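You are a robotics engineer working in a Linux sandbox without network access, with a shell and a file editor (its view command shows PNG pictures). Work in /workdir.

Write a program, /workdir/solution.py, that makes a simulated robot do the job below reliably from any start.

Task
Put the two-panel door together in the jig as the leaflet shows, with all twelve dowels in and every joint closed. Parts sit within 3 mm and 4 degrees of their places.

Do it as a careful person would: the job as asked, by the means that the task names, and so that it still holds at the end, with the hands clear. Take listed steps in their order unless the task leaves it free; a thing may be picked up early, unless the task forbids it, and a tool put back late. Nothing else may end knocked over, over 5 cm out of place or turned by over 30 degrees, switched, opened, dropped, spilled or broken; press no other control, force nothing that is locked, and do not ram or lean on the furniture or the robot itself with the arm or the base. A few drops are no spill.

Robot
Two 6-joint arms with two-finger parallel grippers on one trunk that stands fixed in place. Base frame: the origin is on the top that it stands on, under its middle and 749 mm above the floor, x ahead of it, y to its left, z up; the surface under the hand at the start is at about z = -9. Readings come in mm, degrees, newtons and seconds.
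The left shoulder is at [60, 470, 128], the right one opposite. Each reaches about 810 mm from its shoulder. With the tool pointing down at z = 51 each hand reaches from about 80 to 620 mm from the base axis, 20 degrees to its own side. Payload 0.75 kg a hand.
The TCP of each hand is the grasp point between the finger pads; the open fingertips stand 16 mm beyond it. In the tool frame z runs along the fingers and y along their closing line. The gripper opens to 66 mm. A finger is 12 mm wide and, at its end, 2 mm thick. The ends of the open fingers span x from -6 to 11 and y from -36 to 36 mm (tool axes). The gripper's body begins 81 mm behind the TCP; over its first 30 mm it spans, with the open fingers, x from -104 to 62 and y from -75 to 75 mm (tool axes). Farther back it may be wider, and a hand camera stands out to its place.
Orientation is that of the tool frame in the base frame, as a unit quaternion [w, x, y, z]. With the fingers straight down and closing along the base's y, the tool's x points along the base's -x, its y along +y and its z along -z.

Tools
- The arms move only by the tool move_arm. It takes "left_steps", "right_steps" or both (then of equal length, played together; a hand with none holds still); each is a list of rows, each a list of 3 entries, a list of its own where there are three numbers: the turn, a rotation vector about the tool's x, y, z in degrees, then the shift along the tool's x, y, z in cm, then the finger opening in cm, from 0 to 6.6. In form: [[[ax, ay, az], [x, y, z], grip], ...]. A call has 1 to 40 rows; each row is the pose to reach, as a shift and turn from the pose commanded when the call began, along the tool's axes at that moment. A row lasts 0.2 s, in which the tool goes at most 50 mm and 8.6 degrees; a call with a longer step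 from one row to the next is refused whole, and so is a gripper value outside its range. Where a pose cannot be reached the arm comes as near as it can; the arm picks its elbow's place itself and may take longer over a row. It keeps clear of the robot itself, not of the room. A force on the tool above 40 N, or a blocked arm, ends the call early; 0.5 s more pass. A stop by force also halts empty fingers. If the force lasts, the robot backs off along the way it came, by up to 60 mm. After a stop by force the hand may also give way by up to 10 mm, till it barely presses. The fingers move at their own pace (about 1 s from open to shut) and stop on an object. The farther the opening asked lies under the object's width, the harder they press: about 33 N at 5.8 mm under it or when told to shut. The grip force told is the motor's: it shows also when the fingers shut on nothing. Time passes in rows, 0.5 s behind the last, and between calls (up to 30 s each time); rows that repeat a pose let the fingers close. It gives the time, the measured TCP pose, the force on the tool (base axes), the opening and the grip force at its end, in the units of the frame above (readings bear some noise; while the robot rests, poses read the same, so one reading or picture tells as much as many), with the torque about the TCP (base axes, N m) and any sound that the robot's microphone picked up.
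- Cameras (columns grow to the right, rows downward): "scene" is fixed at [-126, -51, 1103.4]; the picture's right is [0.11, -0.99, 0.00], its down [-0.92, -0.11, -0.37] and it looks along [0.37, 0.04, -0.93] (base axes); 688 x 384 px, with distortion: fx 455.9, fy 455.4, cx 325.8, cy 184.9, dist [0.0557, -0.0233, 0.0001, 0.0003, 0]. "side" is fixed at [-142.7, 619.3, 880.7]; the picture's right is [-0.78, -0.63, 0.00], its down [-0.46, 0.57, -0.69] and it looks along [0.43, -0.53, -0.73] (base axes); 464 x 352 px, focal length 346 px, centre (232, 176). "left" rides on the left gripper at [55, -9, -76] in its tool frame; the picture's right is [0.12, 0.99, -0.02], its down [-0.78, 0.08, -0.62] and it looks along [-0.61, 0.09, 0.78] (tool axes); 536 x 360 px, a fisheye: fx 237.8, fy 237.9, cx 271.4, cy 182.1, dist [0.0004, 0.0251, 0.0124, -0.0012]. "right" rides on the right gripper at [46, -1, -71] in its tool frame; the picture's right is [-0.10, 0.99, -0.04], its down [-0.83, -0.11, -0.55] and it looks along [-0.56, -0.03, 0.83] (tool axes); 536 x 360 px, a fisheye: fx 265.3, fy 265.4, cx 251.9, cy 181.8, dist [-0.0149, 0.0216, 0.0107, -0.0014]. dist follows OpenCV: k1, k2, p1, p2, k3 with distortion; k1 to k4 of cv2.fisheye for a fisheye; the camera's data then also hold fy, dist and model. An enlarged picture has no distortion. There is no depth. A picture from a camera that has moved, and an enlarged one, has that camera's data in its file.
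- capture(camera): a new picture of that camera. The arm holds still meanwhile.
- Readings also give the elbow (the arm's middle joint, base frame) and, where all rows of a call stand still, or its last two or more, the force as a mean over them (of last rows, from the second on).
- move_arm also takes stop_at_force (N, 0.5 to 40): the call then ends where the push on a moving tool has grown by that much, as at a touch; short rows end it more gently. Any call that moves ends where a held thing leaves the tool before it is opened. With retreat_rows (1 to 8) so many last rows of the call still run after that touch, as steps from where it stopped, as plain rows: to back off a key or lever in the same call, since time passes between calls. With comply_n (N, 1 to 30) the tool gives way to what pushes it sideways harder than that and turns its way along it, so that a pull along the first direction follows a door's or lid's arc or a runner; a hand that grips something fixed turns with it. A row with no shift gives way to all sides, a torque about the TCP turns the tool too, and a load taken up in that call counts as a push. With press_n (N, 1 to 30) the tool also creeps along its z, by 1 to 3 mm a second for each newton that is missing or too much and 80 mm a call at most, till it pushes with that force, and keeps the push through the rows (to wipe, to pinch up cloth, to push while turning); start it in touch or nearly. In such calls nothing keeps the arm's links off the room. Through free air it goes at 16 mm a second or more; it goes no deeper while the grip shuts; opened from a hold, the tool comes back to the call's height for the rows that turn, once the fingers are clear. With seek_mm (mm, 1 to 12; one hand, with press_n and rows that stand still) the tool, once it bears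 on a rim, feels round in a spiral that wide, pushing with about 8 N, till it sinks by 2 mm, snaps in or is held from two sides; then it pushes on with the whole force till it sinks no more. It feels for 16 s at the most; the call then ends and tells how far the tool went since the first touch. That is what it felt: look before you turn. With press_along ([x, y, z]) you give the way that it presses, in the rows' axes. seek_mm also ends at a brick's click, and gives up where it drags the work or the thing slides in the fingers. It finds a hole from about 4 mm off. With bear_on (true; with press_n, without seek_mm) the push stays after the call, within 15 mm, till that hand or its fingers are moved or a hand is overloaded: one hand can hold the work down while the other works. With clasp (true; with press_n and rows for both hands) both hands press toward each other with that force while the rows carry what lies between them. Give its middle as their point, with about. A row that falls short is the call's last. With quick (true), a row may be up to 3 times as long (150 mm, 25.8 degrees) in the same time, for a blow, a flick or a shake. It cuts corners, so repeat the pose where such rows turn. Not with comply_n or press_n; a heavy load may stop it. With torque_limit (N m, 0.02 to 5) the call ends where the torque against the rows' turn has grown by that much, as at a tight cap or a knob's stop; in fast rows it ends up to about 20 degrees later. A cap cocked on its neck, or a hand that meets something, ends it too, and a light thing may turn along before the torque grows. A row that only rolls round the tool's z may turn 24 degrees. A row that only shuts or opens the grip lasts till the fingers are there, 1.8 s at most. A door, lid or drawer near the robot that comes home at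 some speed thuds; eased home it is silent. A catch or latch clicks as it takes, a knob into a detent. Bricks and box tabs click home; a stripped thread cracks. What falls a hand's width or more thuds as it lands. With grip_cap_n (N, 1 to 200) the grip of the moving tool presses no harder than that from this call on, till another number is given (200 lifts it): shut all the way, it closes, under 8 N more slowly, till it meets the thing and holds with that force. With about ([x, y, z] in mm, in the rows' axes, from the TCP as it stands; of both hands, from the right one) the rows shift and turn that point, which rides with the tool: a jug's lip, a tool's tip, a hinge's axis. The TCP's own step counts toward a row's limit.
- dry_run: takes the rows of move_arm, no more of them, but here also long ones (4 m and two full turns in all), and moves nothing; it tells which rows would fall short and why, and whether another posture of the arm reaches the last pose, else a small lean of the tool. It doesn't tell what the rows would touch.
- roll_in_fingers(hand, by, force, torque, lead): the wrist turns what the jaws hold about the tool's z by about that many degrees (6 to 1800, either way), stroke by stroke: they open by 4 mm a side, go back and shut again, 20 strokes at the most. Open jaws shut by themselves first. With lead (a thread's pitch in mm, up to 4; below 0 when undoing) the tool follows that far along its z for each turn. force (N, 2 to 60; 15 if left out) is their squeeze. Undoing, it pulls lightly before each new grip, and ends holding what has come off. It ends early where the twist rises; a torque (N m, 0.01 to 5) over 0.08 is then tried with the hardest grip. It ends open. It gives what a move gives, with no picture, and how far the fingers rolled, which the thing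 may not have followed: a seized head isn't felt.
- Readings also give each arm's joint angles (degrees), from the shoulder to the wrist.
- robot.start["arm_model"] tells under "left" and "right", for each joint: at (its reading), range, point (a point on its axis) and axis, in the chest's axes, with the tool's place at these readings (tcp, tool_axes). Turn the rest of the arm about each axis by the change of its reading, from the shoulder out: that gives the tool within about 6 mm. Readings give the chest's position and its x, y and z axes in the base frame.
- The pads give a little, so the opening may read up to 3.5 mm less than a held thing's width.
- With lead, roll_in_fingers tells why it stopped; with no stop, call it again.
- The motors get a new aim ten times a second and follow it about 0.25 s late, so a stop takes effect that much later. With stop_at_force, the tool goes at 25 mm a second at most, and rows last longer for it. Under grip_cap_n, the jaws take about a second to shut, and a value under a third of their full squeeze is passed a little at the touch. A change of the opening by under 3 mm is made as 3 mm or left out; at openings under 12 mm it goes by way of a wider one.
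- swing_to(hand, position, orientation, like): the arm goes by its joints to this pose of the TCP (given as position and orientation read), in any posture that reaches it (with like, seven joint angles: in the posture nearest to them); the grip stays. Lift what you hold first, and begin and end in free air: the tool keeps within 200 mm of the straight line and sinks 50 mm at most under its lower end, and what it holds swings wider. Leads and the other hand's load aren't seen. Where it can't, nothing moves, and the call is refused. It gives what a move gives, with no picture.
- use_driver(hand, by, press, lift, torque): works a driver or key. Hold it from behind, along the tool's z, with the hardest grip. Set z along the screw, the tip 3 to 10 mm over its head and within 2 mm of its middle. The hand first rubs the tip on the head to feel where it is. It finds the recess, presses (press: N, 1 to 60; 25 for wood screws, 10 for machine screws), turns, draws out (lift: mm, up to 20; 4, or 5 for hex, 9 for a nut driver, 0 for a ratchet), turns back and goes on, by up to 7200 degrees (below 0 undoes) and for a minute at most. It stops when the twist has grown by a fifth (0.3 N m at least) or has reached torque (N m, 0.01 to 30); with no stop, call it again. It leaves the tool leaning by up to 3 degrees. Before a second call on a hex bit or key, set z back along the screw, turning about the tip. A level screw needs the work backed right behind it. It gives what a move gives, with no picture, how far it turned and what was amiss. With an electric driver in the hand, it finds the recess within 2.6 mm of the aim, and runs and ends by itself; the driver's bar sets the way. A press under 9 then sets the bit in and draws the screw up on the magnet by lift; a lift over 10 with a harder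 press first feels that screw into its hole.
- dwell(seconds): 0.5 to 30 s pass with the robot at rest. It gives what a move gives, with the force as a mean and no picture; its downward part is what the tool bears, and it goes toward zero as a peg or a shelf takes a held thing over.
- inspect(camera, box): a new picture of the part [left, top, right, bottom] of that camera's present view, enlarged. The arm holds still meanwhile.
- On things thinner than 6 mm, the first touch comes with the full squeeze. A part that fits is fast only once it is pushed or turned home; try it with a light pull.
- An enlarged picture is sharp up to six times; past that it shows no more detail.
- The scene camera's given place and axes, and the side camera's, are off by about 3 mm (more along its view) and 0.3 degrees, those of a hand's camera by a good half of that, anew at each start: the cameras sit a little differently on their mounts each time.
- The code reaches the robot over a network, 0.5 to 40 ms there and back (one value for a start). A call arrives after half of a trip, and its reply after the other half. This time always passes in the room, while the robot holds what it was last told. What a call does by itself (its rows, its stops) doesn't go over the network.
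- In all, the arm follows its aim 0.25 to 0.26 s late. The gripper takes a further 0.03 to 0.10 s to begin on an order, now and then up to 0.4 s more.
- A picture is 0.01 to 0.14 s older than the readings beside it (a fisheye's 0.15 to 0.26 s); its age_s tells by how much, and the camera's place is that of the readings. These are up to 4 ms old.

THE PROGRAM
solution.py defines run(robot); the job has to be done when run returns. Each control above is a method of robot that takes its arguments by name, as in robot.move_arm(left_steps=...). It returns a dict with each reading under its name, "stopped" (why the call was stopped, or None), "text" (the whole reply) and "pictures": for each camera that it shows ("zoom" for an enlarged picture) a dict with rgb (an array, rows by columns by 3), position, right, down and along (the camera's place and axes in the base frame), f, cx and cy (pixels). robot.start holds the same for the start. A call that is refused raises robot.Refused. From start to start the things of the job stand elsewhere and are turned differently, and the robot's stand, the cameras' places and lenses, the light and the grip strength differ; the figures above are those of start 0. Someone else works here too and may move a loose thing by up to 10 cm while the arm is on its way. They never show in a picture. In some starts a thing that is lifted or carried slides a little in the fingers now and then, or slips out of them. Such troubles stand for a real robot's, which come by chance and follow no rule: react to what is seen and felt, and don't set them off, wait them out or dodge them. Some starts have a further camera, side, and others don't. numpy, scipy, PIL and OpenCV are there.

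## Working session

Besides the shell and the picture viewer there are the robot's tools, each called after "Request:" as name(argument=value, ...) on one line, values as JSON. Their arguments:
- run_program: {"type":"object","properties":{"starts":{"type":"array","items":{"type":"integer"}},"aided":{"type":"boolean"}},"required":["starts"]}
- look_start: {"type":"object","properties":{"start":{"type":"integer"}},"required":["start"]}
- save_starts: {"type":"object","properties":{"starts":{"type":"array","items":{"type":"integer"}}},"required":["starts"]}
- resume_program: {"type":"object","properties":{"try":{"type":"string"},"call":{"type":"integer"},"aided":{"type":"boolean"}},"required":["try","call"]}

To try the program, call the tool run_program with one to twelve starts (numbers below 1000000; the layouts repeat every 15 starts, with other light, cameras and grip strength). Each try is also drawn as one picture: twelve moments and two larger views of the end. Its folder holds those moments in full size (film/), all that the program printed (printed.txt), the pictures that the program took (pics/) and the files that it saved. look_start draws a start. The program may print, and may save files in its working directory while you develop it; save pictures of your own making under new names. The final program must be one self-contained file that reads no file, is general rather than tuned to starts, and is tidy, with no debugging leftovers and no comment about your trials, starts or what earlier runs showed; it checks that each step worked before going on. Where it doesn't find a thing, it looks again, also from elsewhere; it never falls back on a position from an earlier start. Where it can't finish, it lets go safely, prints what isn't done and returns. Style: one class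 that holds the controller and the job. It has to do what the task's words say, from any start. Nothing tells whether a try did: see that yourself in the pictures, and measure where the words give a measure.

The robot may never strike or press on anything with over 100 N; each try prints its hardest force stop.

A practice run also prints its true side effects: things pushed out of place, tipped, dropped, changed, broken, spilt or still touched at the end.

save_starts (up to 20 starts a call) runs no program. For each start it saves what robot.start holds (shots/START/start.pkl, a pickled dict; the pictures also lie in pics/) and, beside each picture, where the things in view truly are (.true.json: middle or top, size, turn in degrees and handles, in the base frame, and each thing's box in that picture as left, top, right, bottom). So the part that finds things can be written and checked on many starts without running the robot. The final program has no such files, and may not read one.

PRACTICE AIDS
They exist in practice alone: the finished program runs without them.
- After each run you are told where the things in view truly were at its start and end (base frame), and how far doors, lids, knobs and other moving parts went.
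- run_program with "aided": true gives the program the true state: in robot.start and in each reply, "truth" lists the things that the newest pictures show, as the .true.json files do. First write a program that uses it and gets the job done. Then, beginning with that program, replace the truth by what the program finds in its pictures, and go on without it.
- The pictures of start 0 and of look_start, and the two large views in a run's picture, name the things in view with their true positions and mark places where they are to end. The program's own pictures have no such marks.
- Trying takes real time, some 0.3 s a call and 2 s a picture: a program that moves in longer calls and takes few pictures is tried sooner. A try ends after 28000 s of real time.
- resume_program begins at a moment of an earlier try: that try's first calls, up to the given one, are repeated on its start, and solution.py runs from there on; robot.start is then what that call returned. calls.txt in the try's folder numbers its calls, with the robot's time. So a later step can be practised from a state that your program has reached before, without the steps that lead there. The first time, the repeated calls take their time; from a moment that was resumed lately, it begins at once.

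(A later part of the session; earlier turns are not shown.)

Request:
run_program(starts=[1014,1015,1016,1017,1018,1019,1020,1021,1022])

```text
start 1014: the program ran to its end; ended at 4259 s after 1335 calls; force stops 0; side effects: none; picture: runs/074_start1014/film.png
truly, at the start (base frame, mm): door stile middle [398.0, 37.0, 4.0], turned -76.0 degrees; door stile middle [178.0, 33.0, 3.0], turned -82.0 degrees; single-grooved rail middle [300.0, 277.0, 9.0], turned -68.0 degrees; twin-grooved rail middle [267.0, 340.0, 9.0], turned -72.0 degrees; single-grooved rail middle [272.0, 425.0, 9.0], turned -89.0 degrees; door panel middle [423.0, -334.0, 89.0], turned -83.0 degrees; door panel middle [488.0, -326.0, 89.0], turned -83.0 degrees; fluted dowel middle [280.0, -281.0, 17.0], turned -83.0 degrees; fluted dowel middle [283.0, -309.0, 17.0], turned -83.0 degrees; fluted dowel middle [287.0, -337.0, 17.0], turned -83.0 degrees; fluted dowel middle [290.0, -364.0, 17.0], turned -83.0 degrees; fluted dowel middle [293.0, -392.0, 17.0], turned -83.0 degrees; fluted dowel middle [297.0, -420.0, 17.0], turned -83.0 degrees; fluted dowel middle [311.0, -277.0, 17.0], turned -83.0 degrees; fluted dowel middle [315.0, -305.0, 17.0], turned -83.0 degrees; fluted dowel middle [318.0, -333.0, 17.0], turned -83.0 degrees
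truly, at the end (base frame, mm): door stile middle [317.0, 0.0, 23.0], turned -83.0 degrees; door stile middle [317.0, 0.0, 230.0], turned -83.0 degrees; single-grooved rail middle [297.0, 167.0, 126.0], turned -83.0 degrees; twin-grooved rail middle [317.0, 1.0, 126.0], turned 97.0 degrees; single-grooved rail middle [337.0, -165.0, 126.0], turned 97.0 degrees; door panel middle [327.0, -83.0, 125.0], turned -83.0 degrees; door panel middle [307.0, 84.0, 125.0], turned -83.0 degrees; fluted dowel middle [316.0, 10.0, 43.0], turned -98.0 degrees; fluted dowel middle [318.0, -9.0, 43.0], turned -70.0 degrees; fluted dowel middle [296.0, 176.0, 43.0], turned 46.0 degrees; fluted dowel middle [298.0, 157.0, 43.0], turned 51.0 degrees; fluted dowel middle [336.0, -156.0, 43.0], turned -133.0 degrees; fluted dowel middle [338.0, -175.0, 43.0], turned -13.0 degrees; fluted dowel middle [316.0, 10.0, 207.0], turned -128.0 degrees; fluted dowel middle [318.0, -9.0, 207.0], turned -14.0 degrees; fluted dowel middle [296.0, 176.0, 207.0], turned 142.0 degrees
The door is together.

start 1015: the program ran to its end; ended at 4216 s after 1296 calls; force stops 0; side effects: none; picture: runs/074_start1015/film.png
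truly, at the start (base frame, mm): door stile middle [365.0, 50.0, 5.0], turned -82.0 degrees; door stile middle [155.0, 22.0, 4.0], turned -82.0 degrees; single-grooved rail middle [267.0, 327.0, 10.0], turned -84.0 degrees; twin-grooved rail middle [253.0, 473.0, 10.0], turned -77.0 degrees; single-grooved rail middle [252.0, 407.0, 10.0], turned -84.0 degrees; door panel middle [378.0, -286.0, 89.0], turned -85.0 degrees; door panel middle [442.0, -280.0, 89.0], turned -85.0 degrees; fluted dowel middle [236.0, -229.0, 17.0], turned -85.0 degrees; fluted dowel middle [238.0, -257.0, 17.0], turned -85.0 degrees; fluted dowel middle [241.0, -284.0, 17.0], turned -85.0 degrees; fluted dowel middle [244.0, -312.0, 17.0], turned -85.0 degrees; fluted dowel middle [246.0, -340.0, 17.0], turned -85.0 degrees; fluted dowel middle [249.0, -367.0, 17.0], turned -85.0 degrees; fluted dowel middle [267.0, -226.0, 17.0], turned -85.0 degrees; fluted dowel middle [270.0, -254.0, 17.0], turned -85.0 degrees; fluted dowel middle [272.0, -281.0, 17.0], turned -85.0 degrees
truly, at the end (base frame, mm): door stile middle [281.0, 52.0, 23.0], turned -85.0 degrees; door stile middle [280.0, 52.0, 228.0], turned -85.0 degrees; single-grooved rail middle [266.0, 217.0, 126.0], turned -86.0 degrees; twin-grooved rail middle [281.0, 52.0, 126.0], turned 95.0 degrees; single-grooved rail middle [296.0, -113.0, 126.0], turned 96.0 degrees; door panel middle [288.0, -30.0, 125.0], turned -85.0 degrees; door panel middle [273.0, 134.0, 125.0], turned -85.0 degrees; fluted dowel middle [280.0, 61.0, 44.0], turned -133.0 degrees; fluted dowel middle [282.0, 43.0, 43.0], turned -105.0 degrees; fluted dowel middle [265.0, 226.0, 43.0], turned 154.0 degrees; fluted dowel middle [267.0, 207.0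, 43.0], turned 53.0 degrees; fluted dowel middle [295.0, -104.0, 43.0], turned -71.0 degrees; fluted dowel middle [280.0, 61.0, 206.0], turned -117.0 degrees; fluted dowel middle [281.0, 43.0, 206.0], turned -129.0 degrees; fluted dowel middle [265.0, 226.0, 207.0], turned 5.0 degrees; fluted dowel middle [266.0, 207.0, 206.0], turned 139.0 degrees
The door is together.

start 1016: the program ran to its end; ended at 4426 s after 1329 calls; force stops 0; side effects: none; picture: runs/074_start1016/film.png
truly, at the start (base frame, mm): door stile middle [363.0, -48.0, 3.0], turned -95.0 degrees; door stile middle [215.0, 43.0, 3.0], turned -89.0 degrees; single-grooved rail middle [299.0, 281.0, 8.0], turned -95.0 degrees; twin-grooved rail middle [293.0, 354.0, 8.0], turned -92.0 degrees; single-grooved rail middle [283.0, 414.0, 8.0], turned -91.0 degrees; door panel middle [336.0, -352.0, 92.0], turned -92.0 degrees; door panel middle [400.0, -354.0, 92.0], turned -92.0 degrees; fluted dowel middle [203.0, -274.0, 16.0], turned -92.0 degrees; fluted dowel middle [202.0, -304.0, 16.0], turned -92.0 degrees; fluted dowel middle [202.0, -333.0, 16.0], turned -92.0 degrees; fluted dowel middle [201.0, -363.0, 16.0], turned -92.0 degrees; fluted dowel middle [200.0, -393.0, 16.0], turned -92.0 degrees; fluted dowel middle [199.0, -422.0, 16.0], turned -92.0 degrees; fluted dowel middle [237.0, -275.0, 16.0], turned -92.0 degrees; fluted dowel middle [236.0, -305.0, 16.0], turned -92.0 degrees; fluted dowel middle [235.0, -334.0, 16.0], turned -92.0 degrees
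truly, at the end (base frame, mm): door stile middle [283.0, -5.0, 241.0], turned -92.0 degrees; door stile middle [283.0, -5.0, 22.0], turned -92.0 degrees; single-grooved rail middle [289.0, 172.0, 132.0], turned -93.0 degrees; twin-grooved rail middle [283.0, -5.0, 132.0], turned -92.0 degrees; single-grooved rail middle [278.0, -181.0, 132.0], turned 87.0 degrees; door panel middle [281.0, -93.0, 131.0], turned 88.0 degrees; door panel middle [286.0, 83.0, 131.0], turned -92.0 degrees
The door is together.

start 1017: the program ran to its end; ended at 4611 s after 1460 calls; force stops 0; side effects: none; picture: runs/074_start1017/film.png
truly, at the start (base frame, mm): door stile middle [411.0, 48.0, -1.0], turned -86.0 degrees; door stile middle [211.0, -21.0, -1.0], turned -88.0 degrees; single-grooved rail middle [296.0, 305.0, 4.0], turned -88.0 degrees; twin-grooved rail middle [263.0, 449.0, 4.0], turned 93.0 degrees; single-grooved rail middle [254.0, 377.0, 4.0], turned 95.0 degrees; door panel middle [419.0, -314.0, 88.0], turned -83.0 degrees; door panel middle [482.0, -307.0, 88.0], turned -83.0 degrees; fluted dowel middle [276.0, -258.0, 12.0], turned -83.0 degrees; fluted dowel middle [280.0, -287.0, 12.0], turned -83.0 degrees; fluted dowel middle [283.0, -316.0, 12.0], turned -83.0 degrees; fluted dowel middle [287.0, -345.0, 12.0], turned -83.0 degrees; fluted dowel middle [290.0, -374.0, 12.0], turned -83.0 degrees; fluted dowel middle [294.0, -403.0, 12.0], turned -83.0 degrees; fluted dowel middle [309.0, -254.0, 12.0], turned -83.0 degrees; fluted dowel middle [313.0, -283.0, 12.0], turned -83.0 degrees; fluted dowel middle [316.0, -312.0, 12.0], turned -83.0 degrees
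truly, at the end (base frame, mm): door stile middle [315.0, 20.0, 18.0], turned -83.0 degrees; door stile middle [314.0, 21.0, 236.0], turned 97.0 degrees; single-grooved rail middle [294.0, 194.0, 127.0], turned -83.0 degrees; twin-grooved rail middle [315.0, 20.0, 127.0], turned 96.0 degrees; single-grooved rail middle [335.0, -154.0, 127.0], turned 97.0 degrees; door panel middle [325.0, -66.0, 126.0], turned -83.0 degrees; door panel middle [304.0, 108.0, 126.0], turned -83.0 degrees; fluted dowel middle [314.0, 30.0, 40.0], turned -114.0 degrees; fluted dowel middle [316.0, 10.0, 39.0], turned -101.0 degrees; fluted dowel middle [293.0, 204.0, 39.0], turned 51.0 degrees; fluted dowel middle [295.0, 184.0, 39.0], turned 47.0 degrees; fluted dowel middle [335.0, -144.0, 39.0], turned -132.0 degrees; fluted dowel middle [337.0, -163.0, 39.0], turned -14.0 degrees; fluted dowel middle [314.0, 30.0, 212.0], turned -99.0 degrees; fluted dowel middle [316.0, 11.0, 212.0], turned 50.0 degrees; fluted dowel middle [293.0, 204.0, 212.0], turned 143.0 degrees
The door is together.

start 1018: the program ran to its end; ended at 4804 s after 1432 calls; force stops 0; side effects: none; picture: runs/074_start1018/film.png
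truly, at the start (base frame, mm): door stile middle [396.0, -54.0, 8.0], turned -89.0 degrees; door stile middle [225.0, 3.0, 8.0], turned -91.0 degrees; single-grooved rail middle [338.0, 351.0, 13.0], turned -98.0 degrees; twin-grooved rail middle [317.0, 272.0, 13.0], turned -97.0 degrees; single-grooved rail middle [348.0, 423.0, 13.0], turned -107.0 degrees; door panel middle [345.0, -354.0, 98.0], turned -94.0 degrees; door panel middle [408.0, -359.0, 98.0], turned -94.0 degrees; fluted dowel middle [216.0, -271.0, 21.0], turned -94.0 degrees; fluted dowel middle [213.0, -300.0, 21.0], turned -94.0 degrees; fluted dowel middle [211.0, -330.0, 21.0], turned -94.0 degrees; fluted dowel middle [209.0, -359.0, 21.0], turned -94.0 degrees; fluted dowel middle [207.0, -389.0, 21.0], turned -94.0 degrees; fluted dowel middle [205.0, -418.0, 21.0], turned -94.0 degrees; fluted dowel middle [249.0, -273.0, 21.0], turned -94.0 degrees; fluted dowel middle [247.0, -303.0, 21.0], turned -94.0 degrees; fluted dowel middle [245.0, -332.0, 21.0], turned -94.0 degrees
truly, at the end (base frame, mm): door stile middle [306.0, -5.0, 247.0], turned -94.0 degrees; door stile middle [306.0, -5.0, 28.0], turned 86.0 degrees; single-grooved rail middle [294.0, -181.0, 137.0], turned 86.0 degrees; twin-grooved rail middle [306.0, -5.0, 137.0], turned -94.0 degrees; single-grooved rail middle [319.0, 171.0, 137.0], turned -94.0 degrees; door panel middle [300.0, -92.0, 136.0], turned -94.0 degrees; door panel middle [312.0, 84.0, 136.0], turned -94.0 degrees; fluted dowel middle [307.0, 5.0, 49.0], turned -145.0 degrees; fluted dowel middle [306.0, -15.0, 50.0], turned 12.0 degrees; fluted dowel middle [320.0, 181.0, 49.0], turned 36.0 degrees; fluted dowel middle [306.0, 5.0, 222.0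], turned 68.0 degrees; fluted dowel middle [305.0, -15.0, 223.0], turned 38.0 degrees; fluted dowel middle [319.0, 181.0, 222.0], turned -18.0 degrees; fluted dowel middle [318.0, 161.0, 222.0], turned 8.0 degrees
The door is together.

start 1019: the program ran to its end; ended at 4738 s after 1453 calls; force stops 0; side effects: none; picture: runs/074_start1019/film.png
truly, at the start (base frame, mm): door stile middle [389.0, -57.0, 9.0], turned -84.0 degrees; door stile middle [182.0, -5.0, 8.0], turned -93.0 degrees; single-grooved rail middle [326.0, 314.0, 14.0], turned -96.0 degrees; twin-grooved rail middle [329.0, 392.0, 14.0], turned -88.0 degrees; single-grooved rail middle [327.0, 243.0, 14.0], turned -103.0 degrees; door panel middle [351.0, -389.0, 99.0], turned -93.0 degrees; door panel middle [415.0, -392.0, 99.0], turned -93.0 degrees; fluted dowel middle [219.0, -309.0, 22.0], turned -93.0 degrees; fluted dowel middle [218.0, -338.0, 22.0], turned -93.0 degrees; fluted dowel middle [217.0, -368.0, 22.0], turned -93.0 degrees; fluted dowel middle [215.0, -398.0, 22.0], turned -93.0 degrees; fluted dowel middle [214.0, -428.0, 22.0], turned -93.0 degrees; fluted dowel middle [213.0, -458.0, 22.0], turned -93.0 degrees; fluted dowel middle [253.0, -310.0, 22.0], turned -93.0 degrees; fluted dowel middle [252.0, -340.0, 22.0], turned -93.0 degrees; fluted dowel middle [250.0, -370.0, 22.0], turned -93.0 degrees
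truly, at the end (base frame, mm): door stile middle [303.0, -42.0, 29.0], turned -93.0 degrees; door stile middle [303.0, -42.0, 250.0], turned -93.0 degrees; single-grooved rail middle [295.0, -220.0, 139.0], turned 88.0 degrees; twin-grooved rail middle [303.0, -42.0, 139.0], turned -92.0 degrees; single-grooved rail middle [311.0, 136.0, 139.0], turned -92.0 degrees; door panel middle [299.0, -131.0, 138.0], turned -92.0 degrees; door panel middle [307.0, 46.0, 138.0], turned -92.0 degrees
The door is together.

start 1020: the program ran to its end; ended at 5031 s after 1544 calls; force stops 0; side effects: none; picture: runs/074_start1020/film.png
truly, at the start (base frame, mm): door stile middle [368.0, -67.0, -1.0], turned -94.0 degrees; door stile middle [250.0, 0.0, 0.0], turned -94.0 degrees; single-grooved rail middle [347.0, 327.0, 5.0], turned 88.0 degrees; twin-grooved rail middle [324.0, 249.0, 5.0], turned 86.0 degrees; single-grooved rail middle [357.0, 397.0, 5.0], turned -89.0 degrees; door panel middle [354.0, -377.0, 84.0], turned -94.0 degrees; door panel middle [414.0, -381.0, 84.0], turned -94.0 degrees; fluted dowel middle [223.0, -297.0, 12.0], turned -94.0 degrees; fluted dowel middle [221.0, -325.0, 12.0], turned -94.0 degrees; fluted dowel middle [219.0, -353.0, 12.0], turned -94.0 degrees; fluted dowel middle [217.0, -381.0, 12.0], turned -94.0 degrees; fluted dowel middle [215.0, -409.0, 12.0], turned -94.0 degrees; fluted dowel middle [213.0, -436.0, 12.0], turned -94.0 degrees; fluted dowel middle [255.0, -299.0, 12.0], turned -94.0 degrees; fluted dowel middle [253.0, -327.0, 12.0], turned -94.0 degrees; fluted dowel middle [251.0, -355.0, 12.0], turned -94.0 degrees
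truly, at the end (base frame, mm): door stile middle [314.0, -27.0, 225.0], turned -94.0 degrees; door stile middle [314.0, -28.0, 18.0], turned -94.0 degrees; single-grooved rail middle [326.0, 139.0, 122.0], turned -94.0 degrees; twin-grooved rail middle [314.0, -27.0, 122.0], turned -94.0 degrees; single-grooved rail middle [302.0, -194.0, 122.0], turned 85.0 degrees; door panel middle [308.0, -110.0, 121.0], turned 86.0 degrees; door panel middle [320.0, 55.0, 121.0], turned -94.0 degrees; fluted dowel middle [315.0, -18.0, 38.0], turned -144.0 degrees; fluted dowel middle [313.0, -37.0, 38.0], turned -114.0 degrees; fluted dowel middle [327.0, 148.0, 39.0], turned 40.0 degrees; fluted dowel middle [326.0, 129.0, 38.0], turned 65.0 degrees; fluted dowel middle [302.0, -185.0, 38.0], turned -114.0 degrees; fluted dowel middle [315.0, -18.0, 202.0], turned 10.0 degrees; fluted dowel middle [313.0, -37.0, 202.0], turned 67.0 degrees; fluted dowel middle [327.0, 148.0, 202.0], turned 130.0 degrees; fluted dowel middle [325.0, 130.0, 202.0], turned 11.0 degrees
The door is together.

start 1021: the program ran to its end; ended at 4408 s after 1347 calls; force stops 0; side effects: none; picture: runs/074_start1021/film.png
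truly, at the start (base frame, mm): door stile middle [377.0, 22.0, 8.0], turned -98.0 degrees; door stile middle [199.0, 49.0, 8.0], turned -95.0 degrees; single-grooved rail middle [321.0, 267.0, 13.0], turned -103.0 degrees; twin-grooved rail middle [316.0, 354.0, 13.0], turned -92.0 degrees; single-grooved rail middle [334.0, 436.0, 13.0], turned -111.0 degrees; door panel middle [331.0, -343.0, 93.0], turned -95.0 degrees; door panel middle [396.0, -349.0, 93.0], turned -95.0 degrees; fluted dowel middle [201.0, -262.0, 21.0], turned -95.0 degrees; fluted dowel middle [199.0, -290.0, 21.0], turned -95.0 degrees; fluted dowel middle [197.0, -318.0, 21.0], turned -95.0 degrees; fluted dowel middle [194.0, -346.0, 21.0], turned -95.0 degrees; fluted dowel middle [192.0, -374.0, 21.0], turned -95.0 degrees; fluted dowel middle [190.0, -402.0, 21.0], turned -95.0 degrees; fluted dowel middle [233.0, -265.0, 21.0], turned -95.0 degrees; fluted dowel middle [231.0, -293.0, 21.0], turned -95.0 degrees; fluted dowel middle [228.0, -321.0, 21.0], turned -95.0 degrees
truly, at the end (base frame, mm): door stile middle [295.0, 6.0, 27.0], turned -95.0 degrees; door stile middle [295.0, 6.0, 235.0], turned -95.0 degrees; single-grooved rail middle [309.0, 173.0, 131.0], turned -95.0 degrees; twin-grooved rail middle [295.0, 6.0, 131.0], turned -95.0 degrees; single-grooved rail middle [281.0, -161.0, 131.0], turned 86.0 degrees; door panel middle [288.0, -77.0, 130.0], turned -95.0 degrees; door panel middle [302.0, 90.0, 130.0], turned -95.0 degrees; fluted dowel middle [296.0, 15.0, 48.0], turned -109.0 degrees; fluted dowel middle [294.0, -4.0, 47.0], turned 69.0 degrees; fluted dowel middle [310.0, 182.0, 47.0], turned 37.0 degrees; fluted dowel middle [308.0, 163.0, 48.0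], turned 52.0 degrees; fluted dowel middle [296.0, 15.0, 212.0], turned -7.0 degrees; fluted dowel middle [294.0, -4.0, 212.0], turned 42.0 degrees; fluted dowel middle [310.0, 182.0, 213.0], turned 53.0 degrees; fluted dowel middle [308.0, 164.0, 212.0], turned -82.0 degrees; fluted dowel middle [282.0, -152.0, 212.0], turned 117.0 degrees
The door is together.

start 1022: the program ran to its end; ended at 5122 s after 1486 calls; force stops 1, the hardest at 40 N; side effects: none; picture: runs/074_start1022/film.png
truly, at the start (base frame, mm): door stile middle [428.0, -43.0, -2.0], turned -73.0 degrees; door stile middle [217.0, -56.0, -1.0], turned -94.0 degrees; single-grooved rail middle [334.0, 240.0, 4.0], turned -80.0 degrees; twin-grooved rail middle [303.0, 310.0, 4.0], turned -89.0 degrees; single-grooved rail middle [298.0, 396.0, 4.0], turned -73.0 degrees; door panel middle [375.0, -372.0, 87.0], turned -90.0 degrees; door panel middle [443.0, -371.0, 87.0], turned -90.0 degrees; fluted dowel middle [245.0, -300.0, 12.0], turned -90.0 degrees; fluted dowel middle [245.0, -329.0, 12.0], turned -90.0 degrees; fluted dowel middle [246.0, -357.0, 12.0], turned -90.0 degrees; fluted dowel middle [246.0, -386.0, 12.0], turned -90.0 degrees; fluted dowel middle [246.0, -415.0, 12.0], turned -90.0 degrees; fluted dowel middle [246.0, -444.0, 12.0], turned -90.0 degrees; fluted dowel middle [278.0, -300.0, 12.0], turned -90.0 degrees; fluted dowel middle [278.0, -328.0, 12.0], turned -90.0 degrees; fluted dowel middle [278.0, -357.0, 12.0], turned -90.0 degrees
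truly, at the end (base frame, mm): door stile middle [316.0, -26.0, 233.0], turned -90.0 degrees; door stile middle [316.0, -26.0, 19.0], turned -90.0 degrees; single-grooved rail middle [315.0, 147.0, 126.0], turned -90.0 degrees; twin-grooved rail middle [316.0, -26.0, 126.0], turned -90.0 degrees; single-grooved rail middle [316.0, -199.0, 126.0], turned 90.0 degrees; door panel middle [316.0, -112.0, 125.0], turned -90.0 degrees; door panel middle [316.0, 60.0, 125.0], turned -90.0 degrees
The door is together.
```

```bash
cd /workdir
for s in 1014 1015 1016 1017 1018 1019 1020 1021 1022; do echo "== $s"; cat runs/074_start$s/printed.txt; done
```

```text
== 1014
The door is together.
== 1015
The door is together.
== 1016
The door is together.
== 1017
The door is together.
== 1018
The door is together.
== 1019
The door is together.
== 1020
The door is together.
== 1021
The door is together.
== 1022
The door is together.
```

View /workdir/runs/074_start1022/film.png

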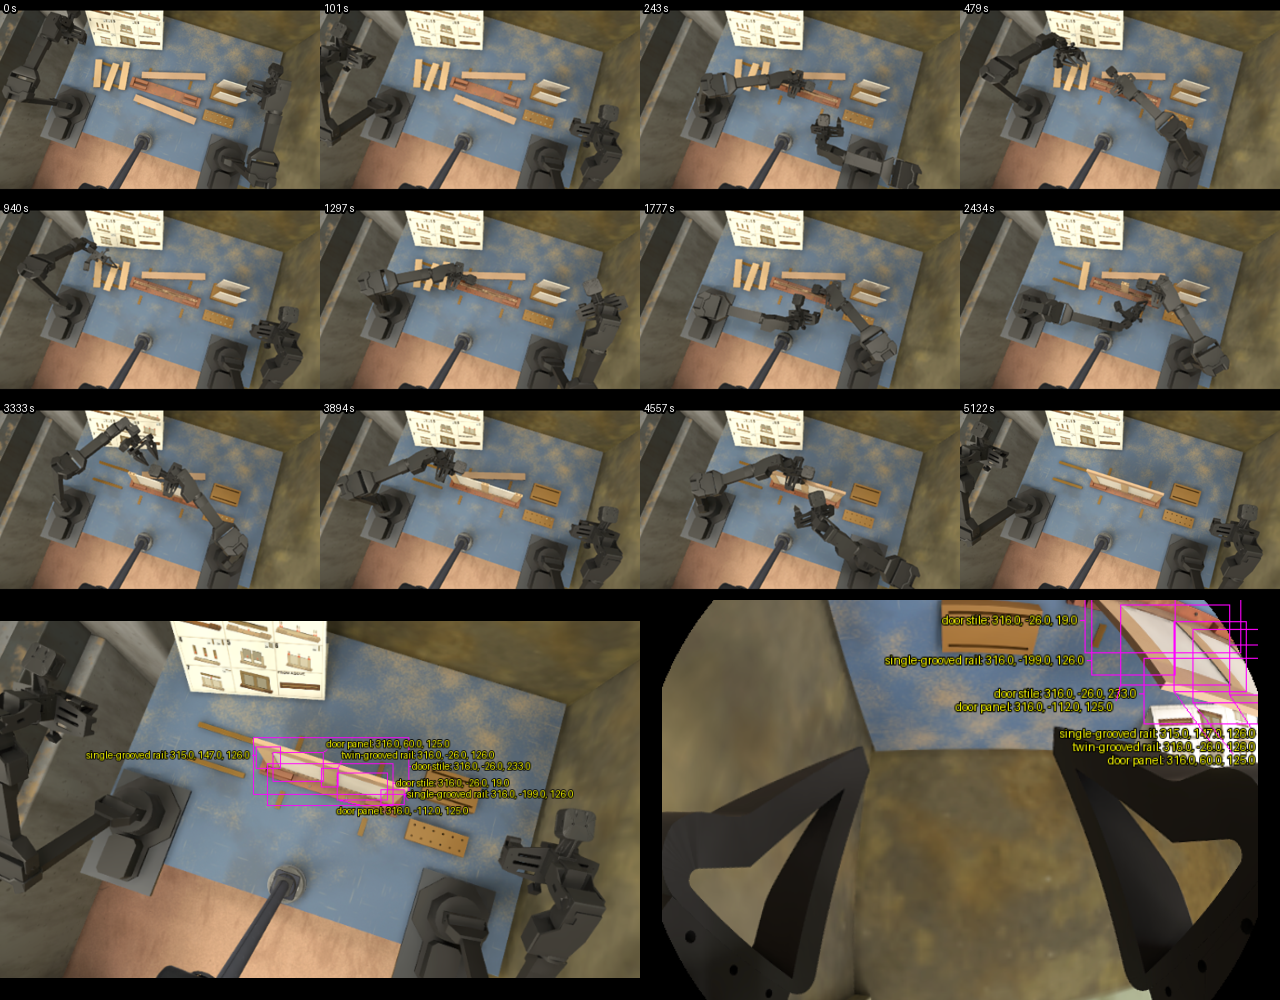

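Request:
run_program(starts=[1023,1024,1025,1026,1027,1028,2044,3050,4061])

```text
start 1023: the program ran to its end; ended at 4472 s after 1356 calls; force stops 0; side effects: none; picture: runs/075_start1023/film.png
truly, at the start (base frame, mm): door stile middle [378.0, 1.0, 6.0], turned -93.0 degrees; door stile middle [205.0, -15.0, 6.0], turned -91.0 degrees; single-grooved rail middle [317.0, 354.0, 11.0], turned 78.0 degrees; twin-grooved rail middle [305.0, 273.0, 11.0], turned 78.0 degrees; single-grooved rail middle [301.0, 415.0, 11.0], turned -101.0 degrees; door panel middle [337.0, -340.0, 95.0], turned -93.0 degrees; door panel middle [400.0, -343.0, 95.0], turned -93.0 degrees; fluted dowel middle [205.0, -261.0, 19.0], turned -93.0 degrees; fluted dowel middle [204.0, -290.0, 19.0], turned -93.0 degrees; fluted dowel middle [203.0, -319.0, 19.0], turned -93.0 degrees; fluted dowel middle [201.0, -349.0, 19.0], turned -93.0 degrees; fluted dowel middle [200.0, -378.0, 19.0], turned -93.0 degrees; fluted dowel middle [199.0, -408.0, 19.0], turned -93.0 degrees; fluted dowel middle [239.0, -262.0, 19.0], turned -93.0 degrees; fluted dowel middle [237.0, -291.0, 19.0], turned -93.0 degrees; fluted dowel middle [236.0, -321.0, 19.0], turned -93.0 degrees
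truly, at the end (base frame, mm): door stile middle [289.0, 7.0, 244.0], turned -93.0 degrees; door stile middle [289.0, 7.0, 25.0], turned -93.0 degrees; single-grooved rail middle [281.0, -168.0, 134.0], turned 87.0 degrees; twin-grooved rail middle [289.0, 7.0, 134.0], turned 87.0 degrees; single-grooved rail middle [297.0, 183.0, 134.0], turned -93.0 degrees; door panel middle [285.0, -81.0, 133.0], turned -92.0 degrees; door panel middle [293.0, 95.0, 133.0], turned -92.0 degrees; fluted dowel middle [289.0, 17.0, 48.0], turned -136.0 degrees; fluted dowel middle [288.0, -3.0, 47.0], turned 67.0 degrees; fluted dowel middle [297.0, 193.0, 47.0], turned 41.0 degrees; fluted dowel middle [289.0, 17.0, 220.0], turned 13.0 degrees; fluted dowel middle [288.0, -3.0, 219.0], turned 72.0 degrees; fluted dowel middle [297.0, 193.0, 219.0], turned 42.0 degrees; fluted dowel middle [296.0, 173.0, 219.0], turned -20.0 degrees
The door is together.

start 1024: the program ran to its end; ended at 4668 s after 1486 calls; force stops 0; side effects: none; picture: runs/075_start1024/film.png
truly, at the start (base frame, mm): door stile middle [407.0, 44.0, 6.0], turned -105.0 degrees; door stile middle [174.0, -4.0, 7.0], turned -94.0 degrees; single-grooved rail middle [295.0, 379.0, 12.0], turned 83.0 degrees; twin-grooved rail middle [308.0, 313.0, 12.0], turned 84.0 degrees; single-grooved rail middle [318.0, 442.0, 12.0], turned -101.0 degrees; door panel middle [331.0, -323.0, 94.0], turned -93.0 degrees; door panel middle [393.0, -326.0, 94.0], turned -93.0 degrees; fluted dowel middle [200.0, -243.0, 20.0], turned -93.0 degrees; fluted dowel middle [198.0, -272.0, 20.0], turned -93.0 degrees; fluted dowel middle [197.0, -301.0, 20.0], turned -93.0 degrees; fluted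 dowel middle [195.0, -330.0, 20.0], turned -93.0 degrees; fluted dowel middle [194.0, -358.0, 20.0], turned -93.0 degrees; fluted dowel middle [192.0, -387.0, 20.0], turned -93.0 degrees; fluted dowel middle [233.0, -245.0, 20.0], turned -93.0 degrees; fluted dowel middle [231.0, -274.0, 20.0], turned -93.0 degrees; fluted dowel middle [230.0, -303.0, 20.0], turned -93.0 degrees
truly, at the end (base frame, mm): door stile middle [286.0, 25.0, 240.0], turned -93.0 degrees; door stile middle [287.0, 25.0, 26.0], turned -93.0 degrees; single-grooved rail middle [276.0, -147.0, 133.0], turned 86.0 degrees; twin-grooved rail middle [286.0, 25.0, 133.0], turned 87.0 degrees; single-grooved rail middle [297.0, 198.0, 133.0], turned -94.0 degrees; door panel middle [281.0, -61.0, 132.0], turned -93.0 degrees; door panel middle [291.0, 112.0, 132.0], turned -93.0 degrees; fluted dowel middle [287.0, 35.0, 47.0], turned -172.0 degrees; fluted dowel middle [286.0, 16.0, 47.0], turned 68.0 degrees; fluted dowel middle [287.0, 35.0, 216.0], turned -19.0 degrees; fluted dowel middle [286.0, 16.0, 216.0], turned 11.0 degrees; fluted dowel middle [297.0, 207.0, 216.0], turned 58.0 degrees
The door is together.

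start 1025: the program ran to its end; ended at 4492 s after 1423 calls; force stops 0; side effects: none; picture: runs/075_start1025/film.png
truly, at the start (base frame, mm): door stile middle [386.0, -18.0, 5.0], turned -86.0 degrees; door stile middle [132.0, 24.0, 2.0], turned -99.0 degrees; single-grooved rail middle [319.0, 291.0, 10.0], turned -93.0 degrees; twin-grooved rail middle [321.0, 355.0, 10.0], turned -88.0 degrees; single-grooved rail middle [330.0, 441.0, 10.0], turned -105.0 degrees; door panel middle [321.0, -341.0, 91.0], turned -95.0 degrees; door panel middle [387.0, -346.0, 91.0], turned -95.0 degrees; fluted dowel middle [192.0, -259.0, 17.0], turned -95.0 degrees; fluted dowel middle [190.0, -287.0, 17.0], turned -95.0 degrees; fluted dowel middle [187.0, -316.0, 17.0], turned -95.0 degrees; fluted dowel middle [185.0, -344.0, 17.0], turned -95.0 degrees; fluted dowel middle [183.0, -372.0, 17.0], turned -95.0 degrees; fluted dowel middle [180.0, -400.0, 17.0], turned -95.0 degrees; fluted dowel middle [224.0, -262.0, 17.0], turned -95.0 degrees; fluted dowel middle [222.0, -290.0, 17.0], turned -95.0 degrees; fluted dowel middle [219.0, -318.0, 17.0], turned -95.0 degrees
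truly, at the end (base frame, mm): door stile middle [285.0, 8.0, 23.0], turned -95.0 degrees; door stile middle [285.0, 8.0, 234.0], turned -95.0 degrees; single-grooved rail middle [271.0, -160.0, 129.0], turned 86.0 degrees; twin-grooved rail middle [285.0, 9.0, 129.0], turned -95.0 degrees; single-grooved rail middle [299.0, 178.0, 129.0], turned -95.0 degrees; door panel middle [278.0, -76.0, 128.0], turned 85.0 degrees; door panel middle [292.0, 93.0, 128.0], turned -95.0 degrees; fluted dowel middle [286.0, 18.0, 44.0], turned -81.0 degrees; fluted dowel middle [285.0, -1.0, 44.0], turned 68.0 degrees; fluted dowel middle [300.0, 187.0, 44.0], turned 41.0 degrees; fluted dowel middle [298.0, 168.0, 44.0], turned 37.0 degrees; fluted dowel middle [272.0, -151.0, 44.0], turned -140.0 degrees; fluted dowel middle [271.0, -170.0, 45.0], turned -81.0 degrees; fluted dowel middle [286.0, 18.0, 211.0], turned -142.0 degrees; fluted dowel middle [284.0, -1.0, 212.0], turned 41.0 degrees; fluted dowel middle [300.0, 187.0, 210.0], turned -23.0 degrees
The door is together.

start 1026: the program ran to its end; ended at 4628 s after 1376 calls; force stops 0; side effects: none; picture: runs/075_start1026/film.png
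truly, at the start (base frame, mm): door stile middle [406.0, 9.0, 0.0], turned -84.0 degrees; door stile middle [225.0, -41.0, 0.0], turned -96.0 degrees; single-grooved rail middle [316.0, 399.0, 5.0], turned 101.0 degrees; twin-grooved rail middle [319.0, 263.0, 5.0], turned -93.0 degrees; single-grooved rail middle [308.0, 328.0, 5.0], turned 92.0 degrees; door panel middle [375.0, -379.0, 89.0], turned -90.0 degrees; door panel middle [443.0, -379.0, 89.0], turned -90.0 degrees; fluted dowel middle [240.0, -305.0, 13.0], turned -90.0 degrees; fluted dowel middle [240.0, -335.0, 13.0], turned -90.0 degrees; fluted dowel middle [240.0, -364.0, 13.0], turned -90.0 degrees; fluted dowel middle [239.0, -393.0, 13.0], turned -90.0 degrees; fluted dowel middle [239.0, -423.0, 13.0], turned -90.0 degrees; fluted dowel middle [239.0, -452.0, 13.0], turned -90.0 degrees; fluted dowel middle [273.0, -305.0, 13.0], turned -90.0 degrees; fluted dowel middle [273.0, -393.0, 13.0], turned -90.0 degrees; fluted dowel middle [273.0, -423.0, 13.0], turned -90.0 degrees
truly, at the end (base frame, mm): door stile middle [311.0, -33.0, 236.0], turned -90.0 degrees; door stile middle [311.0, -33.0, 19.0], turned -90.0 degrees; single-grooved rail middle [311.0, -208.0, 128.0], turned 90.0 degrees; twin-grooved rail middle [311.0, -33.0, 128.0], turned -90.0 degrees; single-grooved rail middle [311.0, 142.0, 128.0], turned -89.0 degrees; door panel middle [311.0, -121.0, 127.0], turned 90.0 degrees; door panel middle [311.0, 54.0, 127.0], turned -90.0 degrees
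The door is together.

start 1027: the program ran to its end; ended at 4571 s after 1411 calls; force stops 0; side effects: none; picture: runs/075_start1027/film.png
truly, at the start (base frame, mm): door stile middle [423.0, -42.0, 7.0], turned -78.0 degrees; door stile middle [233.0, 10.0, 8.0], turned -89.0 degrees; single-grooved rail middle [324.0, 247.0, 13.0], turned -87.0 degrees; twin-grooved rail middle [325.0, 312.0, 13.0], turned -93.0 degrees; single-grooved rail middle [331.0, 396.0, 13.0], turned -103.0 degrees; door panel middle [352.0, -393.0, 93.0], turned -94.0 degrees; door panel middle [412.0, -397.0, 93.0], turned -94.0 degrees; fluted dowel middle [221.0, -314.0, 20.0], turned -94.0 degrees; fluted dowel middle [219.0, -342.0, 20.0], turned -94.0 degrees; fluted dowel middle [218.0, -370.0, 20.0], turned -94.0 degrees; fluted dowel middle [216.0, -398.0, 20.0], turned -94.0 degrees; fluted dowel middle [214.0, -426.0, 20.0], turned -94.0 degrees; fluted dowel middle [212.0, -454.0, 20.0], turned -94.0 degrees; fluted dowel middle [253.0, -316.0, 20.0], turned -94.0 degrees; fluted dowel middle [251.0, -344.0, 20.0], turned -94.0 degrees; fluted dowel middle [249.0, -372.0, 20.0], turned -94.0 degrees
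truly, at the end (base frame, mm): door stile middle [310.0, -43.0, 234.0], turned -94.0 degrees; door stile middle [310.0, -44.0, 26.0], turned -94.0 degrees; single-grooved rail middle [299.0, -211.0, 130.0], turned 87.0 degrees; twin-grooved rail middle [310.0, -44.0, 130.0], turned -94.0 degrees; single-grooved rail middle [321.0, 124.0, 130.0], turned -94.0 degrees; door panel middle [304.0, -127.0, 129.0], turned -94.0 degrees; door panel middle [315.0, 41.0, 129.0], turned -94.0 degrees; fluted dowel middle [311.0, -34.0, 46.0], turned -142.0 degrees; fluted dowel middle [309.0, -53.0, 46.0], turned -141.0 degrees; fluted dowel middle [321.0, 133.0, 46.0], turned 40.0 degrees; fluted dowel middle [320.0, 114.0, 46.0], turned 70.0 degrees; fluted dowel middle [300.0, -202.0, 47.0], turned -110.0 degrees; fluted dowel middle [310.0, -34.0, 213.0], turned -80.0 degrees; fluted dowel middle [309.0, -53.0, 212.0], turned 37.0 degrees; fluted dowel middle [321.0, 133.0, 211.0], turned 27.0 degrees; fluted dowel middle [320.0, 115.0, 211.0], turned 5.0 degrees
The door is together.

start 1028: the program ran to its end; ended at 4246 s after 1327 calls; force stops 1, the hardest at 40 N; side effects: none; picture: runs/075_start1028/film.png
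truly, at the start (base frame, mm): door stile middle [401.0, 5.0, 3.0], turned -93.0 degrees; door stile middle [203.0, -44.0, 3.0], turned -88.0 degrees; single-grooved rail middle [297.0, 332.0, 8.0], turned 82.0 degrees; twin-grooved rail middle [299.0, 244.0, 8.0], turned 89.0 degrees; single-grooved rail middle [309.0, 395.0, 8.0], turned -94.0 degrees; door panel middle [383.0, -370.0, 91.0], turned -89.0 degrees; door panel middle [445.0, -369.0, 91.0], turned -89.0 degrees; fluted dowel middle [247.0, -300.0, 16.0], turned -89.0 degrees; fluted dowel middle [247.0, -329.0, 16.0], turned -89.0 degrees; fluted dowel middle [248.0, -358.0, 16.0], turned -89.0 degrees; fluted dowel middle [248.0, -386.0, 16.0], turned -89.0 degrees; fluted dowel middle [249.0, -415.0, 16.0], turned -89.0 degrees; fluted dowel middle [249.0, -444.0, 16.0], turned -89.0 degrees; fluted dowel middle [280.0, -299.0, 16.0], turned -89.0 degrees; fluted dowel middle [280.0, -328.0, 16.0], turned -89.0 degrees; fluted dowel middle [280.0, -357.0, 16.0], turned -89.0 degrees
truly, at the end (base frame, mm): door stile middle [314.0, -26.0, 22.0], turned -89.0 degrees; door stile middle [314.0, -26.0, 236.0], turned -89.0 degrees; single-grooved rail middle [317.0, -199.0, 129.0], turned 92.0 degrees; twin-grooved rail middle [314.0, -26.0, 129.0], turned -89.0 degrees; single-grooved rail middle [311.0, 147.0, 129.0], turned -89.0 degrees; door panel middle [315.0, -112.0, 128.0], turned 91.0 degrees; door panel middle [313.0, 61.0, 128.0], turned -89.0 degrees
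The door is together.

start 2044: the program ran to its end; ended at 4340 s after 1368 calls; force stops 0; side effects: none; picture: runs/075_start2044/film.png
truly, at the start (base frame, mm): door stile middle [407.0, 44.0, 6.0], turned -105.0 degrees; door stile middle [174.0, -4.0, 7.0], turned -94.0 degrees; single-grooved rail middle [295.0, 379.0, 12.0], turned 83.0 degrees; twin-grooved rail middle [308.0, 313.0, 12.0], turned 84.0 degrees; single-grooved rail middle [318.0, 442.0, 12.0], turned -101.0 degrees; door panel middle [331.0, -323.0, 94.0], turned -93.0 degrees; door panel middle [393.0, -326.0, 94.0], turned -93.0 degrees; fluted dowel middle [200.0, -243.0, 20.0], turned -93.0 degrees; fluted dowel middle [198.0, -272.0, 20.0], turned -93.0 degrees; fluted dowel middle [197.0, -301.0, 20.0], turned -93.0 degrees; fluted dowel middle [195.0, -330.0, 20.0], turned -93.0 degrees; fluted dowel middle [194.0, -358.0, 20.0], turned -93.0 degrees; fluted dowel middle [192.0, -387.0, 20.0], turned -93.0 degrees; fluted dowel middle [233.0, -245.0, 20.0], turned -93.0 degrees; fluted dowel middle [231.0, -274.0, 20.0], turned -93.0 degrees; fluted dowel middle [230.0, -303.0, 20.0], turned -93.0 degrees
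truly, at the end (base frame, mm): door stile middle [286.0, 25.0, 240.0], turned -93.0 degrees; door stile middle [286.0, 25.0, 26.0], turned -93.0 degrees; single-grooved rail middle [276.0, -147.0, 133.0], turned 87.0 degrees; twin-grooved rail middle [286.0, 25.0, 133.0], turned 87.0 degrees; single-grooved rail middle [296.0, 197.0, 133.0], turned -94.0 degrees; door panel middle [281.0, -62.0, 132.0], turned -93.0 degrees; door panel middle [291.0, 110.0, 132.0], turned -93.0 degrees; fluted dowel middle [287.0, 35.0, 47.0], turned -114.0 degrees; fluted dowel middle [286.0, 15.0, 47.0], turned 37.0 degrees; fluted dowel middle [296.0, 207.0, 47.0], turned 40.0 degrees; fluted dowel middle [295.0, 188.0, 47.0], turned 36.0 degrees; fluted dowel middle [287.0, 35.0, 216.0], turned -26.0 degrees; fluted dowel middle [286.0, 15.0, 216.0], turned 72.0 degrees; fluted dowel middle [296.0, 207.0, 216.0], turned 38.0 degrees; fluted dowel middle [295.0, 188.0, 216.0], turned -78.0 degrees; fluted dowel middle [277.0, -138.0, 216.0], turned 101.0 degrees
The door is together.

start 3050: the program ran to its end; ended at 4574 s after 1397 calls; force stops 0; side effects: none; picture: runs/075_start3050/film.png
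truly, at the start (base frame, mm): door stile middle [386.0, -18.0, 5.0], turned -86.0 degrees; door stile middle [132.0, 24.0, 2.0], turned -99.0 degrees; single-grooved rail middle [319.0, 291.0, 10.0], turned -93.0 degrees; twin-grooved rail middle [321.0, 355.0, 10.0], turned -88.0 degrees; single-grooved rail middle [330.0, 441.0, 10.0], turned -105.0 degrees; door panel middle [321.0, -341.0, 91.0], turned -95.0 degrees; door panel middle [387.0, -346.0, 91.0], turned -95.0 degrees; fluted dowel middle [192.0, -259.0, 17.0], turned -95.0 degrees; fluted dowel middle [190.0, -287.0, 17.0], turned -95.0 degrees; fluted dowel middle [187.0, -316.0, 17.0], turned -95.0 degrees; fluted dowel middle [185.0, -344.0, 17.0], turned -95.0 degrees; fluted dowel middle [183.0, -372.0, 17.0], turned -95.0 degrees; fluted dowel middle [180.0, -400.0, 17.0], turned -95.0 degrees; fluted dowel middle [224.0, -262.0, 17.0], turned -95.0 degrees; fluted dowel middle [222.0, -290.0, 17.0], turned -95.0 degrees; fluted dowel middle [219.0, -318.0, 17.0], turned -95.0 degrees
truly, at the end (base frame, mm): door stile middle [285.0, 9.0, 23.0], turned -95.0 degrees; door stile middle [285.0, 9.0, 234.0], turned -95.0 degrees; single-grooved rail middle [299.0, 178.0, 129.0], turned -95.0 degrees; twin-grooved rail middle [285.0, 9.0, 129.0], turned -95.0 degrees; single-grooved rail middle [271.0, -160.0, 129.0], turned 85.0 degrees; door panel middle [278.0, -75.0, 128.0], turned 85.0 degrees; door panel middle [292.0, 93.0, 128.0], turned -95.0 degrees; fluted dowel middle [286.0, 18.0, 45.0], turned -112.0 degrees; fluted dowel middle [284.0, -1.0, 44.0], turned 39.0 degrees; fluted dowel middle [300.0, 187.0, 44.0], turned 42.0 degrees; fluted dowel middle [299.0, 168.0, 44.0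], turned 128.0 degrees; fluted dowel middle [286.0, 18.0, 211.0], turned -126.0 degrees; fluted dowel middle [284.0, 0.0, 211.0], turned 66.0 degrees; fluted dowel middle [300.0, 187.0, 210.0], turned -49.0 degrees; fluted dowel middle [298.0, 168.0, 210.0], turned 38.0 degrees; fluted dowel middle [272.0, -151.0, 210.0], turned 160.0 degrees
The door is together.

start 4061: the program ran to its end; ended at 4358 s after 1356 calls; force stops 0; side effects: none; picture: runs/075_start4061/film.png
truly, at the start (base frame, mm): door stile middle [363.0, -48.0, 3.0], turned -95.0 degrees; door stile middle [215.0, 43.0, 3.0], turned -89.0 degrees; single-grooved rail middle [299.0, 281.0, 8.0], turned -95.0 degrees; twin-grooved rail middle [293.0, 354.0, 8.0], turned -92.0 degrees; single-grooved rail middle [283.0, 414.0, 8.0], turned -91.0 degrees; door panel middle [336.0, -352.0, 92.0], turned -92.0 degrees; door panel middle [400.0, -354.0, 92.0], turned -92.0 degrees; fluted dowel middle [203.0, -274.0, 16.0], turned -92.0 degrees; fluted dowel middle [202.0, -304.0, 16.0], turned -92.0 degrees; fluted dowel middle [202.0, -333.0, 16.0], turned -92.0 degrees; fluted dowel middle [201.0, -363.0, 16.0], turned -92.0 degrees; fluted dowel middle [200.0, -393.0, 16.0], turned -92.0 degrees; fluted dowel middle [199.0, -422.0, 16.0], turned -92.0 degrees; fluted dowel middle [237.0, -275.0, 16.0], turned -92.0 degrees; fluted dowel middle [236.0, -305.0, 16.0], turned -92.0 degrees; fluted dowel middle [235.0, -334.0, 16.0], turned -92.0 degrees
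truly, at the end (base frame, mm): door stile middle [283.0, -5.0, 241.0], turned -92.0 degrees; door stile middle [283.0, -5.0, 22.0], turned -92.0 degrees; single-grooved rail middle [289.0, 172.0, 132.0], turned -93.0 degrees; twin-grooved rail middle [283.0, -5.0, 132.0], turned -92.0 degrees; single-grooved rail middle [278.0, -181.0, 132.0], turned 88.0 degrees; door panel middle [280.0, -93.0, 131.0], turned 88.0 degrees; door panel middle [286.0, 84.0, 131.0], turned -92.0 degrees; fluted dowel middle [284.0, 5.0, 44.0], turned -106.0 degrees; fluted dowel middle [283.0, -15.0, 44.0], turned 100.0 degrees; fluted dowel middle [289.0, 181.0, 44.0], turned 43.0 degrees; fluted dowel middle [288.0, 161.0, 44.0], turned 72.0 degrees; fluted dowel middle [278.0, -172.0, 44.0], turned -137.0 degrees; fluted dowel middle [277.0, -192.0, 44.0], turned 71.0 degrees; fluted dowel middle [283.0, 5.0, 217.0], turned -114.0 degrees; fluted dowel middle [283.0, -15.0, 217.0], turned 43.0 degrees; fluted dowel middle [289.0, 182.0, 217.0], turned -79.0 degrees
The door is together.
```

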